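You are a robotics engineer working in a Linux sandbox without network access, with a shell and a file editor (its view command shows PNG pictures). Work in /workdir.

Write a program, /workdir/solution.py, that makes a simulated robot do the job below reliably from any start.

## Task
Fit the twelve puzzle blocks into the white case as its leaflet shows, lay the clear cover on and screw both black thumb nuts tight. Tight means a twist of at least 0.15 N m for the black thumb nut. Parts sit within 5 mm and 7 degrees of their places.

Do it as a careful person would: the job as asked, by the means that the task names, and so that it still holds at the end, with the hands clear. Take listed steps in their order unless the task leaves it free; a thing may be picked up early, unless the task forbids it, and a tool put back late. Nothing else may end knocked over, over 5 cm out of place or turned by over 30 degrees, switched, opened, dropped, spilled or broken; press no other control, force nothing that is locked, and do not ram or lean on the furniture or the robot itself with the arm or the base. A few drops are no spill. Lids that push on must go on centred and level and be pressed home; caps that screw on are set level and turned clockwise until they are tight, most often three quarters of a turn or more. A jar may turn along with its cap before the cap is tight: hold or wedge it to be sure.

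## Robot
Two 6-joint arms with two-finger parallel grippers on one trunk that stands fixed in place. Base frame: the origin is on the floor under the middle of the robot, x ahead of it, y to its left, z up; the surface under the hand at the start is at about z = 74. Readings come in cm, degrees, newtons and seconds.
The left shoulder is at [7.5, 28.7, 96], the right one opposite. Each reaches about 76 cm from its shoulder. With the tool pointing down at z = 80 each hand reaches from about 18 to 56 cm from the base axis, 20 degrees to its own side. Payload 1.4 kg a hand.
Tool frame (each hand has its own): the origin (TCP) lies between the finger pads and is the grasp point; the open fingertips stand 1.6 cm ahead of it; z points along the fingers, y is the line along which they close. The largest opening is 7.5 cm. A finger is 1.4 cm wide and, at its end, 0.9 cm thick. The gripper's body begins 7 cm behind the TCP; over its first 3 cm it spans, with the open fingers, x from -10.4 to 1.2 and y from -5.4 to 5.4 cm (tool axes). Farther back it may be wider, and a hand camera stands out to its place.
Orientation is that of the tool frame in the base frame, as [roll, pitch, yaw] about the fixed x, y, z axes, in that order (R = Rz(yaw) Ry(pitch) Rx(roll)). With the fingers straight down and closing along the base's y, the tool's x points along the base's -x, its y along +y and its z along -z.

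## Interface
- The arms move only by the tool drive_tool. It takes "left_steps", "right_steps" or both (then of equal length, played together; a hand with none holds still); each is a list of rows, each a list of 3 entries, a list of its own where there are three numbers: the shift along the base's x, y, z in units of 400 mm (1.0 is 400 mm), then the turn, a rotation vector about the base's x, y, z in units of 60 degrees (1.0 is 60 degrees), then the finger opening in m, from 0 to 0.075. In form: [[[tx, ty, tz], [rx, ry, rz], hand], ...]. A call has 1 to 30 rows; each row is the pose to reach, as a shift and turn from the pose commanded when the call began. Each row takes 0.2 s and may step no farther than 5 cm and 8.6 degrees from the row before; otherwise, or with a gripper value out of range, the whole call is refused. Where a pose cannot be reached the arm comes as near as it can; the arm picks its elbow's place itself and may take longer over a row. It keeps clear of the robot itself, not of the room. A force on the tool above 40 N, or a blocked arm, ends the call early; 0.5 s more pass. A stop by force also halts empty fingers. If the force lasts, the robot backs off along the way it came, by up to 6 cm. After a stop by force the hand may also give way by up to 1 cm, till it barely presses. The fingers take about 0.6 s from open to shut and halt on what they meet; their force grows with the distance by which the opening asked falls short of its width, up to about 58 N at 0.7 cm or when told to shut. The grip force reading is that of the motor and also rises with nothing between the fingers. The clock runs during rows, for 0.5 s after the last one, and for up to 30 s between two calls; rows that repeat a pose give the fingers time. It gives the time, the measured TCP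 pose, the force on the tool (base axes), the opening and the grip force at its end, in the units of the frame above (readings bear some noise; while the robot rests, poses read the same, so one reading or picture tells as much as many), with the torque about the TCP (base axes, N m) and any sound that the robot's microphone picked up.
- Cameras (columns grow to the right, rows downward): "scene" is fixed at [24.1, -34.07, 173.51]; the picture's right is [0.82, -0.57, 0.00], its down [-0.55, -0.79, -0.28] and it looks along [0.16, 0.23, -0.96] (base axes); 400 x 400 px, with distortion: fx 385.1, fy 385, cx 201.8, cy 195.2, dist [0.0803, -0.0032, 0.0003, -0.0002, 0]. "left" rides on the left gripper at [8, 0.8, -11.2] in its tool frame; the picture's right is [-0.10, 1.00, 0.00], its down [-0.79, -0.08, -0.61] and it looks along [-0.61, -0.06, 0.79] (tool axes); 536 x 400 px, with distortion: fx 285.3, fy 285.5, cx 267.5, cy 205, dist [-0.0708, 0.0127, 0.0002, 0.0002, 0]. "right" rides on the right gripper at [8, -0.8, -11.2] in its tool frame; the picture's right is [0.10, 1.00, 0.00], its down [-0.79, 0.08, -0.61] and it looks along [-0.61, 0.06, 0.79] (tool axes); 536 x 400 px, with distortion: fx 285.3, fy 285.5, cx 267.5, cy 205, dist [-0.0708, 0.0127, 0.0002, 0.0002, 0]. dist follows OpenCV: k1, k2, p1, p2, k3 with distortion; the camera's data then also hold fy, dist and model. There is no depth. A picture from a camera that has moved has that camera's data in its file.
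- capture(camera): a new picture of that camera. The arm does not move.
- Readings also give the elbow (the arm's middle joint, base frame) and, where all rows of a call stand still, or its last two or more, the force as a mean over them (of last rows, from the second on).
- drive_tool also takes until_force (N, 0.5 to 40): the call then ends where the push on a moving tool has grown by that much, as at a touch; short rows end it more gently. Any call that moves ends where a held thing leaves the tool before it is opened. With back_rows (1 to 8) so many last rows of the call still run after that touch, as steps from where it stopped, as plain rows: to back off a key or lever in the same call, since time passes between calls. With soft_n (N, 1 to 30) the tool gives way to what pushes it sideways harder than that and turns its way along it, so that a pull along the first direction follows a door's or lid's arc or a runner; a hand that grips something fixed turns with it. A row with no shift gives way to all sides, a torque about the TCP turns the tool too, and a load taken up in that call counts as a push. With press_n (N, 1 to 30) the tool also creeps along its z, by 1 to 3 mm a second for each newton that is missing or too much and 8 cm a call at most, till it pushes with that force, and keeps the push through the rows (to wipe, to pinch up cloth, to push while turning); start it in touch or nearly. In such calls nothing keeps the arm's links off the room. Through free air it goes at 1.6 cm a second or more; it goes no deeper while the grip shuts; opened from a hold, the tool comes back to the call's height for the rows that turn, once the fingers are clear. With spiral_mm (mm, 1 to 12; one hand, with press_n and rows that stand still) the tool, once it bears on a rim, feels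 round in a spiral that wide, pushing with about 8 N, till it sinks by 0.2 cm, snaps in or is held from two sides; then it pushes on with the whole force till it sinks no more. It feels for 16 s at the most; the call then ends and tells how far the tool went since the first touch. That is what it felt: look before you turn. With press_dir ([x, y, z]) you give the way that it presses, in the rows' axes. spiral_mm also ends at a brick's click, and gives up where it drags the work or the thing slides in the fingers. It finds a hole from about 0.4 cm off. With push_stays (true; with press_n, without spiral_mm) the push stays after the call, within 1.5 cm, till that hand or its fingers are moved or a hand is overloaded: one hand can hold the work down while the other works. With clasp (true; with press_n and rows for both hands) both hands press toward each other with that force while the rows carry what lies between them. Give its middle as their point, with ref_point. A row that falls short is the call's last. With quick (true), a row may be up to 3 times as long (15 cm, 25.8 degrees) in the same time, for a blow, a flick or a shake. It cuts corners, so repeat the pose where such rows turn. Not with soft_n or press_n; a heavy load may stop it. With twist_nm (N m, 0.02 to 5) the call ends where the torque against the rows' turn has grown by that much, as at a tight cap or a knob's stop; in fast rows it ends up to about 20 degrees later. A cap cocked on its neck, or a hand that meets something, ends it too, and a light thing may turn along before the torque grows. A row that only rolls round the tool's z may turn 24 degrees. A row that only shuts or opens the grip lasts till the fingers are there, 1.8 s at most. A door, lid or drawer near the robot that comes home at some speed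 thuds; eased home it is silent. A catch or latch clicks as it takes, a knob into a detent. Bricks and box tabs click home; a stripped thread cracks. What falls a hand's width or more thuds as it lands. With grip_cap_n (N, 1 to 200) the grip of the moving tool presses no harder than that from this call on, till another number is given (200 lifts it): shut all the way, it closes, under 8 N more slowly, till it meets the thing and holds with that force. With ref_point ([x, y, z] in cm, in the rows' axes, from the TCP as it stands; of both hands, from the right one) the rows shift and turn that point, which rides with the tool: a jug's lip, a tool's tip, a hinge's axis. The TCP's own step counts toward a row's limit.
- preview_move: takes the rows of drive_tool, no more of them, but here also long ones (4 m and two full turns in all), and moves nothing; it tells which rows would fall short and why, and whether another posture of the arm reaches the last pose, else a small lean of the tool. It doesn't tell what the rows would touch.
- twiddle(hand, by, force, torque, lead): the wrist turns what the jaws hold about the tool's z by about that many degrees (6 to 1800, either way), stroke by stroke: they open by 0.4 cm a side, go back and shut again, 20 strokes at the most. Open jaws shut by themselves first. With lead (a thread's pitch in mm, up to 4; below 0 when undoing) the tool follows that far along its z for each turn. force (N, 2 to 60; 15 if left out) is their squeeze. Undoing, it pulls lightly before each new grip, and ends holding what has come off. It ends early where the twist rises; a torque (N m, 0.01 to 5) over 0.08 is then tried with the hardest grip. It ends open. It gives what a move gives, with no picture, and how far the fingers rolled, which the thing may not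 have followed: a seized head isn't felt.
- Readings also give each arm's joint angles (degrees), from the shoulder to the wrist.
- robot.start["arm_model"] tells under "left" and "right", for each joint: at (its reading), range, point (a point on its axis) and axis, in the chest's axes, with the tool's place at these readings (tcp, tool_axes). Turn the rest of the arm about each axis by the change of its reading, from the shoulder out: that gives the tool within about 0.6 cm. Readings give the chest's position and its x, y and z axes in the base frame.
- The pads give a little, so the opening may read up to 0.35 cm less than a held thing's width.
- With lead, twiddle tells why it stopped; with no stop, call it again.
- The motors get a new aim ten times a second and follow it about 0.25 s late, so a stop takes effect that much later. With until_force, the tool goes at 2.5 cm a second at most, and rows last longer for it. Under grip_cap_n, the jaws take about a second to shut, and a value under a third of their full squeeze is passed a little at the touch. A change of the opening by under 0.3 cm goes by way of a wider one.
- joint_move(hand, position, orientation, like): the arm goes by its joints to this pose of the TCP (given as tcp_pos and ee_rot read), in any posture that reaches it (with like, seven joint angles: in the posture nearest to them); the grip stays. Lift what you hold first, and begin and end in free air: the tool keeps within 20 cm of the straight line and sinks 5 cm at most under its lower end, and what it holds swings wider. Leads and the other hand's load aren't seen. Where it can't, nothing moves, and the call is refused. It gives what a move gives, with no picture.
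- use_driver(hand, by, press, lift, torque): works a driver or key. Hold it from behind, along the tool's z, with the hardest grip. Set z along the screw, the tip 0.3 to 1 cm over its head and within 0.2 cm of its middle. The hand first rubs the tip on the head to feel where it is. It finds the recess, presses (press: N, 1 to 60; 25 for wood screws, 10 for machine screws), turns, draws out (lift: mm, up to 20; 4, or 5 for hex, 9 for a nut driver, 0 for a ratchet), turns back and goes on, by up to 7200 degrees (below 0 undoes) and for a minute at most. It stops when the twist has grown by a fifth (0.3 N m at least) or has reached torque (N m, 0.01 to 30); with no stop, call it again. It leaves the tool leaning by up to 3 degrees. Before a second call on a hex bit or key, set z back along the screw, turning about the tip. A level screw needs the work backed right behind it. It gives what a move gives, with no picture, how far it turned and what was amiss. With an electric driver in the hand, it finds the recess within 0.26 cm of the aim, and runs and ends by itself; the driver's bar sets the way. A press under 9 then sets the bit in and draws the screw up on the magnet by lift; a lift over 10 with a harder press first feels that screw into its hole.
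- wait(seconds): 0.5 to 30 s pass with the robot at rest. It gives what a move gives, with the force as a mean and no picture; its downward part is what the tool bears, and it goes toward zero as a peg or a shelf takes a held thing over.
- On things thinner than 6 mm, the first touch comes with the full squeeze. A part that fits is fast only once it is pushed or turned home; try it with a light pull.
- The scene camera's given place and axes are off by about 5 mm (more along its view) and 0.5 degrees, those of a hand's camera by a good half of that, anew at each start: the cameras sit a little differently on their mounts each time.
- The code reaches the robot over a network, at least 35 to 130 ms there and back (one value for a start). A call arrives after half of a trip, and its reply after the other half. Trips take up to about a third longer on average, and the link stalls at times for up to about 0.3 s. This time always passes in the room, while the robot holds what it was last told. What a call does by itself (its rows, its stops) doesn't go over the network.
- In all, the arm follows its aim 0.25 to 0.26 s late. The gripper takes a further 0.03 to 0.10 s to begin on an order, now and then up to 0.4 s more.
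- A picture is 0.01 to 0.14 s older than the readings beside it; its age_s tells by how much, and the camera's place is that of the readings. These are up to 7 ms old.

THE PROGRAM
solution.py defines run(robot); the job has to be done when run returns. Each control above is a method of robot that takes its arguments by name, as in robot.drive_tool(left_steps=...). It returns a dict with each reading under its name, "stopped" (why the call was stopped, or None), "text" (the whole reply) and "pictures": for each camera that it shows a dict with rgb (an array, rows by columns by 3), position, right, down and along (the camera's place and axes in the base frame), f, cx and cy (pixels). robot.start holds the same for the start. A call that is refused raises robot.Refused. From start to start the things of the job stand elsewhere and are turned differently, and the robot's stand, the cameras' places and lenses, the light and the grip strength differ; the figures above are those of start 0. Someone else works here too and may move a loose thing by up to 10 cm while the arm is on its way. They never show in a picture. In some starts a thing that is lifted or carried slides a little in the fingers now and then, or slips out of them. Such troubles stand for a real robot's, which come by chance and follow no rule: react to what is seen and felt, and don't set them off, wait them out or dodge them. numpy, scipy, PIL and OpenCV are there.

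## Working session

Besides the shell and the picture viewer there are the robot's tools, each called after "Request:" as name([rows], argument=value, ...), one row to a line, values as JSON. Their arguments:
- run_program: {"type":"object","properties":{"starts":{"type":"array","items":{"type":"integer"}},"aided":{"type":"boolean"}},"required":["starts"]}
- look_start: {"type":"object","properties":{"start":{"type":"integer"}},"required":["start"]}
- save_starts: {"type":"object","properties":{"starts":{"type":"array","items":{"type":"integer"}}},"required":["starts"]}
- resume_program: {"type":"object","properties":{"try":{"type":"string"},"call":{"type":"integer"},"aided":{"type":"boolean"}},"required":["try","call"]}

Start 0 reads:
time: 0.0
left_tcp_pos: [25.77, 8.88, 101.71]
left_ee_rot: [-179.7, -0.1, 179.8]
left_ft_force: [0.1, -0.1, 1.1]
left_moment: [0.01, 0.01, -0.01]
left_grip_width: 7.5
left_grip_force: 0.1
left_joint angles: [41.0, 11.1, 0.0, 83.9, 84.8, 89.7, 40.8]
left_elbow: [11.4, 25.4, 121.97]
right_tcp_pos: [31.3, -23.95, 95.74]
right_ee_rot: [179.6, 0.1, -179.9]
right_ft_force: [0.1, -0.2, 0.5]
right_moment: [0.01, -0.05, 0.02]
right_grip_width: 7.52
right_grip_force: 0.0
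right_joint angles: [11.4, 6.8, 0.0, 102.5, 70.5, 89.7, 11.2]
right_elbow: [10.89, -28.98, 122.27]
chest position: [0.0, 0.01, 96.0]
chest axes: [[1.0, 0.0, 0.0], [0.0, 1.0, 0.0], [0.0, 0.0, 1.0]]
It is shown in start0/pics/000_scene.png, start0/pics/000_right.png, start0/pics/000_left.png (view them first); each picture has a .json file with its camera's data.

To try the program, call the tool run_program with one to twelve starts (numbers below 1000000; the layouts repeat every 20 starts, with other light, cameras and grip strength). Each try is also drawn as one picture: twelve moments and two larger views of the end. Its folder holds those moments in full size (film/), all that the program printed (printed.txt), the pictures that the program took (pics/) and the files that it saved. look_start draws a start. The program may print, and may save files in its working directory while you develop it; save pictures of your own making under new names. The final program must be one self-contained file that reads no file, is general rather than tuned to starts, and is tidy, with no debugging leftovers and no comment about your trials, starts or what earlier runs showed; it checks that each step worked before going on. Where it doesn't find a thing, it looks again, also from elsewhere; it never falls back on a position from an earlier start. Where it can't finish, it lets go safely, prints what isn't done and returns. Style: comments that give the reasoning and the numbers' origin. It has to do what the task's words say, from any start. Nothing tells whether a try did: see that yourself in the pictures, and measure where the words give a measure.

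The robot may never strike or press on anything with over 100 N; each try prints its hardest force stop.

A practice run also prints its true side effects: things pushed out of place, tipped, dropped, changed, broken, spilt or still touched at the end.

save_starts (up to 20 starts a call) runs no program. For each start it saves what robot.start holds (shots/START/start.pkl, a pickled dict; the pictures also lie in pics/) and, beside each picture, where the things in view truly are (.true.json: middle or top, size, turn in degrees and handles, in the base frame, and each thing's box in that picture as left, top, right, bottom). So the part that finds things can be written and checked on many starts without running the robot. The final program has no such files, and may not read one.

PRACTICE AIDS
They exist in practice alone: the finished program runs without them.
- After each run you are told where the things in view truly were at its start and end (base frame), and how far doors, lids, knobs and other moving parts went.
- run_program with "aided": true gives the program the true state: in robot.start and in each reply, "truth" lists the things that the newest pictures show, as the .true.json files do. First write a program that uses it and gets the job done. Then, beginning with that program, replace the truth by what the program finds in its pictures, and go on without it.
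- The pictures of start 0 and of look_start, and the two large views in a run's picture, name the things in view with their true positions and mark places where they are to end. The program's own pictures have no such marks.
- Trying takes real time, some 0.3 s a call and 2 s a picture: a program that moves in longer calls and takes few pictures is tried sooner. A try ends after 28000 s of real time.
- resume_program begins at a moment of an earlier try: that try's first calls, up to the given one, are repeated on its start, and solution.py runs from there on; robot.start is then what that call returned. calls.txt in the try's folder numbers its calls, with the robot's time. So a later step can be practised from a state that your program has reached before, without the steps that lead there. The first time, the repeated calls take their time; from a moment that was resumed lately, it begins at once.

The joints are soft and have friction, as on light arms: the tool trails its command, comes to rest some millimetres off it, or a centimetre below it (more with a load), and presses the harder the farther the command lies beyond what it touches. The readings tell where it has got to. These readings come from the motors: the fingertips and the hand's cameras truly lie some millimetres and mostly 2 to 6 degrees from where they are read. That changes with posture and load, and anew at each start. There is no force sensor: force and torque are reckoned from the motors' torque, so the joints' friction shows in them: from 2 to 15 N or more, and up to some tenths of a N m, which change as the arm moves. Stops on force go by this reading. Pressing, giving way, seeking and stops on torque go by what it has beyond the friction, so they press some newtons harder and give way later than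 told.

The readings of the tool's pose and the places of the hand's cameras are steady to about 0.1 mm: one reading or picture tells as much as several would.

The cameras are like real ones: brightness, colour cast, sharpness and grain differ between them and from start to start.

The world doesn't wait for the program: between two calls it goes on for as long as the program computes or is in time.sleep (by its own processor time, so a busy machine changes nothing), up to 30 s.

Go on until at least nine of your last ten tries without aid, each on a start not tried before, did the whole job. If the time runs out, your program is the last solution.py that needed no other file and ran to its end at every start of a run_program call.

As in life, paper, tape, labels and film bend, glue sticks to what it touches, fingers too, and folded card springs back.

```bash
cd /workdir; ls -laR . | head -50; cat start0/pics/*.json | head -150; nproc; free -g; python3 -c "import cv2, numpy, scipy; print(cv2.__version__, numpy.__version__, scipy.__version__)"
```

```text
.:
total 16
drwxr-xr-x  4 agent agent 4096 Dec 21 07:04 .
drwxr-xr-x 22 root  root  4096 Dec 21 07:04 ..
drwxr-xr-x  2 agent agent 4096 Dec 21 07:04 pics
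drwxr-xr-x  3 agent agent 4096 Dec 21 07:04 start0

./pics:
total 8
drwxr-xr-x 2 agent agent 4096 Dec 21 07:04 .
drwxr-xr-x 4 agent agent 4096 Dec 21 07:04 ..

./start0:
total 12
drwxr-xr-x 3 agent agent 4096 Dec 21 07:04 .
drwxr-xr-x 4 agent agent 4096 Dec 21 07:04 ..
drwxr-xr-x 2 agent agent 4096 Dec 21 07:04 pics

./start0/pics:
total 856
drwxr-xr-x 2 agent agent   4096 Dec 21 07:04 .
drwxr-xr-x 3 agent agent   4096 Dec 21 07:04 ..
-rw-r--r-- 1 agent agent    275 Jan  1  1970 000_left.json
-rw-r--r-- 1 agent agent 290915 Jan  1  1970 000_left.png
-rw-r--r-- 1 agent agent    274 Jan  1  1970 000_right.json
-rw-r--r-- 1 agent agent 300791 Jan  1  1970 000_right.png
-rw-r--r-- 1 agent agent    275 Jan  1  1970 000_scene.json
-rw-r--r-- 1 agent agent 256766 Jan  1  1970 000_scene.png
{"position": [17.81, 9.71, 112.95], "right": [0.1005, 0.9949, -0.0049], "down": [0.7876, -0.0765, 0.6113], "along": [0.6079, -0.0654, -0.7914], "f": 285.3, "cx": 267.5, "cy": 205.0, "fy": 285.5, "dist": [-0.0708, 0.0127, 0.0002, 0.0002, 0], "model": "radial", "age_s": 0.032}{"position": [23.33, -24.82, 106.76], "right": [-0.0997, 0.995, 0.0071], "down": [0.7855, 0.0743, 0.6143], "along": [0.6107, 0.0669, -0.7891], "f": 285.3, "cx": 267.5, "cy": 205.0, "fy": 285.5, "dist": [-0.0708, 0.0127, 0.0002, 0.0002, 0], "model": "radial", "age_s": 0.015}{"position": [24.1, -34.07, 173.51], "right": [0.8206, -0.5715, 0.0], "down": [-0.5491, -0.7885, -0.2772], "along": [0.1584, 0.2275, -0.9608], "f": 385.1, "cx": 201.8, "cy": 195.2, "fy": 385.0, "dist": [0.0803, -0.0032, 0.0003, -0.0002, 0], "model": "radial", "age_s": 0.104}2
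               total        used        free      shared  buff/cache   available
Mem:               3           0           3           0           0           3
Swap:              0           0           0
4.12.0 2.3.5 1.16.1
```

View /workdir/start0/pics/000_scene.png

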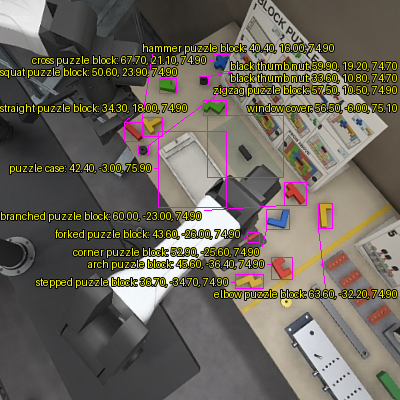

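View /workdir/start0/pics/000_right.png

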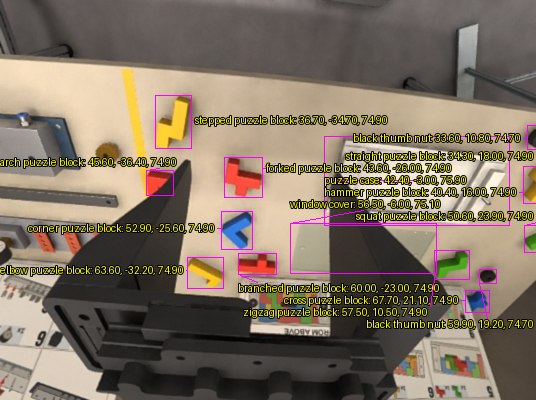

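View /workdir/start0/pics/000_left.png

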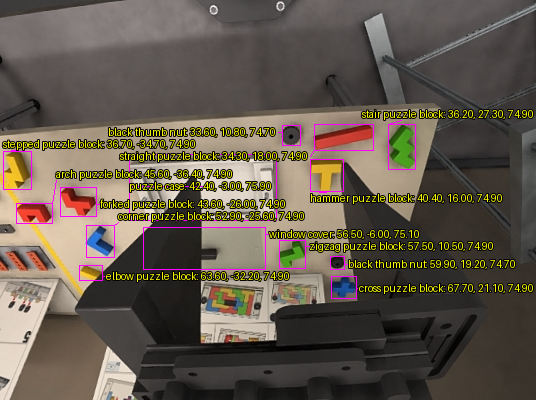

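Request:
save_starts(starts=[0,1,2,3,4,5,6,7,8,9,10,11,12,13,14,15,16,17,18,19])

```text
shots/0: start.pkl, pics/000_scene.true.json, pics/000_right.true.json, pics/000_left.true.json
shots/1: start.pkl, pics/000_scene.true.json, pics/000_right.true.json, pics/000_left.true.json
shots/2: start.pkl, pics/000_scene.true.json, pics/000_right.true.json, pics/000_left.true.json
shots/3: start.pkl, pics/000_scene.true.json, pics/000_right.true.json, pics/000_left.true.json
shots/4: start.pkl, pics/000_scene.true.json, pics/000_right.true.json, pics/000_left.true.json
shots/5: start.pkl, pics/000_scene.true.json, pics/000_right.true.json, pics/000_left.true.json
shots/6: start.pkl, pics/000_scene.true.json, pics/000_right.true.json, pics/000_left.true.json
shots/7: start.pkl, pics/000_scene.true.json, pics/000_right.true.json, pics/000_left.true.json
shots/8: start.pkl, pics/000_scene.true.json, pics/000_right.true.json, pics/000_left.true.json
shots/9: start.pkl, pics/000_scene.true.json, pics/000_right.true.json, pics/000_left.true.json
shots/10: start.pkl, pics/000_scene.true.json, pics/000_right.true.json, pics/000_left.true.json
shots/11: start.pkl, pics/000_scene.true.json, pics/000_right.true.json, pics/000_left.true.json
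shots/12: start.pkl, pics/000_scene.true.json, pics/000_right.true.json, pics/000_left.true.json
shots/13: start.pkl, pics/000_scene.true.json, pics/000_right.true.json, pics/000_left.true.json
shots/14: start.pkl, pics/000_scene.true.json, pics/000_right.true.json, pics/000_left.true.json
shots/15: start.pkl, pics/000_scene.true.json, pics/000_right.true.json, pics/000_left.true.json
shots/16: start.pkl, pics/000_scene.true.json, pics/000_right.true.json, pics/000_left.true.json
shots/17: start.pkl, pics/000_scene.true.json, pics/000_right.true.json, pics/000_left.true.json
shots/18: start.pkl, pics/000_scene.true.json, pics/000_right.true.json, pics/000_left.true.json
shots/19: start.pkl, pics/000_scene.true.json, pics/000_right.true.json, pics/000_left.true.json
```

```bash
cd /workdir; ls -la shots/0 shots/0/pics; cat shots/0/pics/000_scene.true.json | python3 -m json.tool --compact | head -c 9000; echo; python3 -c "
import pickle
d=pickle.load(open('shots/0/start.pkl','rb'))
for k,v in d.items():
    if k=='pictures':
        for c,p in v.items(): print(c,{a:(b if a!='rgb' else b.shape) for a,b in p.items()})
    else: print(k,':',v)
"
```

```text
shots/0:
total 1744
drwxr-xr-x  3 agent agent    4096 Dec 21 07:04 .
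drwxr-xr-x 22 agent agent    4096 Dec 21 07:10 ..
drwxr-xr-x  2 agent agent    4096 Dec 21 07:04 pics
-rw-r--r--  1 agent agent 1771319 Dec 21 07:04 start.pkl

shots/0/pics:
total 816
drwxr-xr-x 2 agent agent   4096 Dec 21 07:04 .
drwxr-xr-x 3 agent agent   4096 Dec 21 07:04 ..
-rw-r--r-- 1 agent agent    275 Jan  1  1970 000_left.json
-rw-r--r-- 1 agent agent 276742 Jan  1  1970 000_left.png
-rw-r--r-- 1 agent agent   2664 Jan  1  1970 000_left.true.json
-rw-r--r-- 1 agent agent    274 Jan  1  1970 000_right.json
-rw-r--r-- 1 agent agent 282394 Jan  1  1970 000_right.png
-rw-r--r-- 1 agent agent   2701 Jan  1  1970 000_right.true.json
-rw-r--r-- 1 agent agent    275 Jan  1  1970 000_scene.json
-rw-r--r-- 1 agent agent 239279 Jan  1  1970 000_scene.png
-rw-r--r-- 1 agent agent   2696 Jan  1  1970 000_scene.true.json
{"time_s":0.0,"things":[{"name":"puzzle case","centre":[42.4,-3.0,75.9],"size":[22.0,11.1,3.9],"yaw":-90.0,"tilt":0,"foot_top_z":[74.0,77.9],"box":[158,131,226,207]},{"name":"straight puzzle block","centre":[34.3,18.0,74.9],"size":[1.5,7.9,1.8],"yaw":-169.0,"tilt":0,"foot_top_z":[74.0,75.8],"box":[124,122,143,141]},{"name":"squat puzzle block","centre":[50.6,23.9,74.9],"size":[3.1,4.7,1.8],"yaw":44.0,"tilt":0,"foot_top_z":[74.0,75.8],"box":[159,78,176,93]},{"name":"branched puzzle block","centre":[60.0,-23.0,74.9],"size":[6.3,3.1,1.8],"yaw":-90.0,"tilt":0,"foot_top_z":[74.0,75.8],"box":[284,182,306,205]},{"name":"corner puzzle block","centre":[52.9,-25.6,74.9],"size":[4.7,4.7,1.8],"yaw":-140.0,"tilt":0,"foot_top_z":[74.0,75.8],"box":[266,209,289,229]},{"name":"elbow puzzle block","centre":[63.6,-32.2,74.9],"size":[6.3,3.1,1.8],"yaw":55.0,"tilt":0,"foot_top_z":[74.0,75.8],"box":[318,203,332,228]},{"name":"cross puzzle block","centre":[67.7,21.1,74.9],"size":[4.7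,4.7,1.8],"yaw":-7.0,"tilt":0,"foot_top_z":[74.0,75.8],"box":[213,54,229,71]},{"name":"forked puzzle block","centre":[43.6,-26.0,74.9],"size":[4.7,4.7,1.8],"yaw":-97.0,"tilt":0,"foot_top_z":[74.0,75.8],"box":[247,232,259,242]},{"name":"zigzag puzzle block","centre":[57.5,10.5,74.9],"size":[4.7,4.7,1.8],"yaw":19.0,"tilt":0,"foot_top_z":[74.0,75.8],"box":[203,100,226,115]},{"name":"arch puzzle block","centre":[45.6,-36.4,74.9],"size":[3.1,4.7,1.8],"yaw":175.0,"tilt":0,"foot_top_z":[74.0,75.8],"box":[271,257,292,279]},{"name":"hammer puzzle block","centre":[40.4,16.0,74.9],"size":[4.7,4.7,1.8],"yaw":-91.0,"tilt":0,"foot_top_z":[74.0,75.8],"box":[142,117,162,136]},{"name":"stair puzzle block","centre":[36.2,27.3,74.9],"size":[4.7,4.7,1.8],"yaw":60.0,"tilt":0,"foot_top_z":[74.0,75.8]},{"name":"stepped puzzle block","centre":[36.7,-34.7,74.9],"size":[6.3,3.1,1.8],"yaw":168.0,"tilt":0,"foot_top_z":[74.0,75.8],"box":[235,274,263,288]},{"name":"window cover","centre":[56.5,-6.0,75.1],"size":[22.0,10.8,2.2],"yaw":-90.0,"tilt":0,"foot_top_z":[74.0,76.2],"box":[207,115,283,177]},{"name":"black thumb nut","centre":[33.6,10.8,74.7],"size":[2.6,2.6,1.5],"yaw":175.0,"tilt":0,"foot_top_z":[74.0,75.5],"box":[138,145,148,155]},{"name":"black thumb nut","centre":[59.9,19.2,74.7],"size":[2.6,2.6,1.5],"yaw":-135.0,"tilt":0,"foot_top_z":[74.0,75.5],"box":[199,76,208,85]}]}

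stopped : None
text : time: 0.0
left_tcp_pos: [25.77, 8.88, 101.71]
left_ee_rot: [-179.7, -0.1, 179.8]
left_ft_force: [0.1, -0.1, 1.1]
left_moment: [0.01, 0.01, -0.01]
left_grip_width: 7.5
left_grip_force: 0.1
left_joint angles: [41.0, 11.1, 0.0, 83.9, 84.8, 89.7, 40.8]
left_elbow: [11.4, 25.4, 121.97]
right_tcp_pos: [31.3, -23.95, 95.74]
right_ee_rot: [179.6, 0.1, -179.9]
right_ft_force: [0.1, -0.2, 0.5]
right_moment: [0.01, -0.05, 0.02]
right_grip_width: 7.52
right_grip_force: 0.0
right_joint angles: [11.4, 6.8, 0.0, 102.5, 70.5, 89.7, 11.2]
right_elbow: [10.89, -28.98, 122.27]
chest position: [0.0, 0.01, 96.0]
chest axes: [[1.0, 0.0, 0.0], [0.0, 1.0, 0.0], [0.0, 0.0, 1.0]]
time : 0.0
left_tcp_pos : [25.77, 8.88, 101.71]
left_ee_rot : [-179.7, -0.1, 179.8]
left_ft_force : [0.1, -0.1, 1.1]
left_moment : [0.01, 0.01, -0.01]
left_grip_width : 7.5
left_grip_force : 0.1
left_joint angles : [41.0, 11.1, 0.0, 83.9, 84.8, 89.7, 40.8]
left_elbow : [11.4, 25.4, 121.97]
right_tcp_pos : [31.3, -23.95, 95.74]
right_ee_rot : [179.6, 0.1, -179.9]
right_ft_force : [0.1, -0.2, 0.5]
right_moment : [0.01, -0.05, 0.02]
right_grip_width : 7.52
right_grip_force : 0.0
right_joint angles : [11.4, 6.8, 0.0, 102.5, 70.5, 89.7, 11.2]
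right_elbow : [10.89, -28.98, 122.27]
chest position : [0.0, 0.01, 96.0]
chest axes : [[1.0, 0.0, 0.0], [0.0, 1.0, 0.0], [0.0, 0.0, 1.0]]
scene {'position': array([ 24.1 , -34.07, 173.51]), 'right': array([ 0.8206, -0.5715,  0.    ]), 'down': array([-0.5491, -0.7885, -0.2772]), 'along': array([ 0.1584,  0.2275, -0.9608]), 'f': 385.1, 'cx': 201.8, 'cy': 195.2, 'fy': 385.0, 'dist': array([ 0.0803, -0.0032,  0.0003, -0.0002,  0.    ]), 'model': 'radial', 'age_s': 0.104, 'rgb': (400, 400, 3)}
right {'position': array([ 23.33, -24.82, 106.76]), 'right': array([-0.0997,  0.995 ,  0.0071]), 'down': array([0.7855, 0.0743, 0.6143]), 'along': array([ 0.6107,  0.0669, -0.7891]), 'f': 285.3, 'cx': 267.5, 'cy': 205.0, 'fy': 285.5, 'dist': array([-0.0708,  0.0127,  0.0002,  0.0002,  0.    ]), 'model': 'radial', 'age_s': 0.015, 'rgb': (400, 536, 3)}
left {'position': array([ 17.81,   9.71, 112.95]), 'right': array([ 0.1005,  0.9949, -0.0049]), 'down': array([ 0.7876, -0.0765,  0.6113]), 'along': array([ 0.6079, -0.0654, -0.7914]), 'f': 285.3, 'cx': 267.5, 'cy': 205.0, 'fy': 285.5, 'dist': array([-0.0708,  0.0127,  0.0002,  0.0002,  0.    ]), 'model': 'radial', 'age_s': 0.032, 'rgb': (400, 536, 3)}
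arm_model : {'left': {'at': [41.0, 11.13, 0.0, 83.89, 84.81, 89.69, 40.82], 'range': [[-148.0, 173.0], [-88.0, 118.0], [0.0, 0.0], [2.0, 175.0], [-88.0, 88.0], [2.0, 178.0], [-118.0, 118.0]], 'point': [[6.0, 30.0, -4.09], [7.51, 28.69, 0.0], [7.51, 28.69, 0.0], [11.35, 25.34, 25.9], [30.17, 8.98, 29.73], [33.17, 6.38, 22.35], [30.18, 8.95, 18.8]], 'axis': [[0.0, 0.0, -1.0], [0.6561, 0.7547, 0.0], [0.0, 0.0, 0.0], [0.6561, 0.7547, 0.0], [0.6561, 0.7547, 0.0], [0.7547, -0.6561, 0.0029], [0.0014, 0.006, 1.0]], 'slides': [False, False, False, False, False, False, False], 'tcp': [25.76, 8.89, 5.71], 'tool_axes': [[-1.0, 0.0032, 0.0014], [0.0032, 1.0, -0.006], [-0.0014, -0.006, -1.0]]}, 'right': {'at': [11.35, 6.8, 0.0, 102.47, 70.53, 89.66, 11.24], 'range': [[-148.0, 173.0], [-88.0, 118.0], [0.0, 0.0], [2.0, 175.0], [-88.0, 88.0], [2.0, 178.0], [-118.0, 118.0]], 'point': [[6.0, -30.0, -4.09], [7.96, -29.6, 0.0], [7.96, -29.6, 0.0], [11.03, -28.99, 26.21], [35.64, -24.05, 23.79], [39.54, -23.27, 16.4], [35.67, -24.02, 12.86]], 'axis': [[0.0, 0.0, 1.0], [-0.1968, 0.9804, 0.0], [0.0, 0.0, 0.0], [-0.1968, 0.9804, 0.0], [-0.1968, 0.9804, 0.0], [-0.9804, -0.1968, -0.0034], [0.0021, 0.0065, -1.0]], 'slides': [False, False, False, False, False, False, False], 'tcp': [31.3, -23.94, -0.25], 'tool_axes': [[-1.0, -0.0019, -0.0022], [-0.0019, 1.0, 0.0065], [0.0021, 0.0065, -1.0]]}}
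```

```bash
cd /workdir; mkdir -p v; python3 -c "
from PIL import Image
for g in range(4):
    W=Image.new('RGB',(1800,1200))
    for i in range(6):
        s=g*6+i
        if s>19: break
        im=Image.open(f'shots/{s}/pics/000_scene.png').resize((600,600),Image.LANCZOS)
        W.paste(im,((i%3)*600,(i//3)*600))
    W.save(f'v/scenes{g}.png')
Image.open('shots/0/pics/000_scene.png').resize((1400,1400),Image.BICUBIC).save('v/s0.png')
Image.open('shots/0/pics/000_left.png').resize((1608,1200),Image.BICUBIC).save('v/l0.png')
Image.open('shots/0/pics/000_right.png').resize((1608,1200),Image.BICUBIC).save('v/r0.png')
"; pip list 2>/dev/null; which gcc g++ cc
```

```text
which: no gcc in (/usr/local/sbin:/usr/local/bin:/usr/sbin:/usr/bin:/sbin:/bin)
which: no g++ in (/usr/local/sbin:/usr/local/bin:/usr/sbin:/usr/bin:/sbin:/bin)
which: no cc in (/usr/local/sbin:/usr/local/bin:/usr/sbin:/usr/bin:/sbin:/bin)
```

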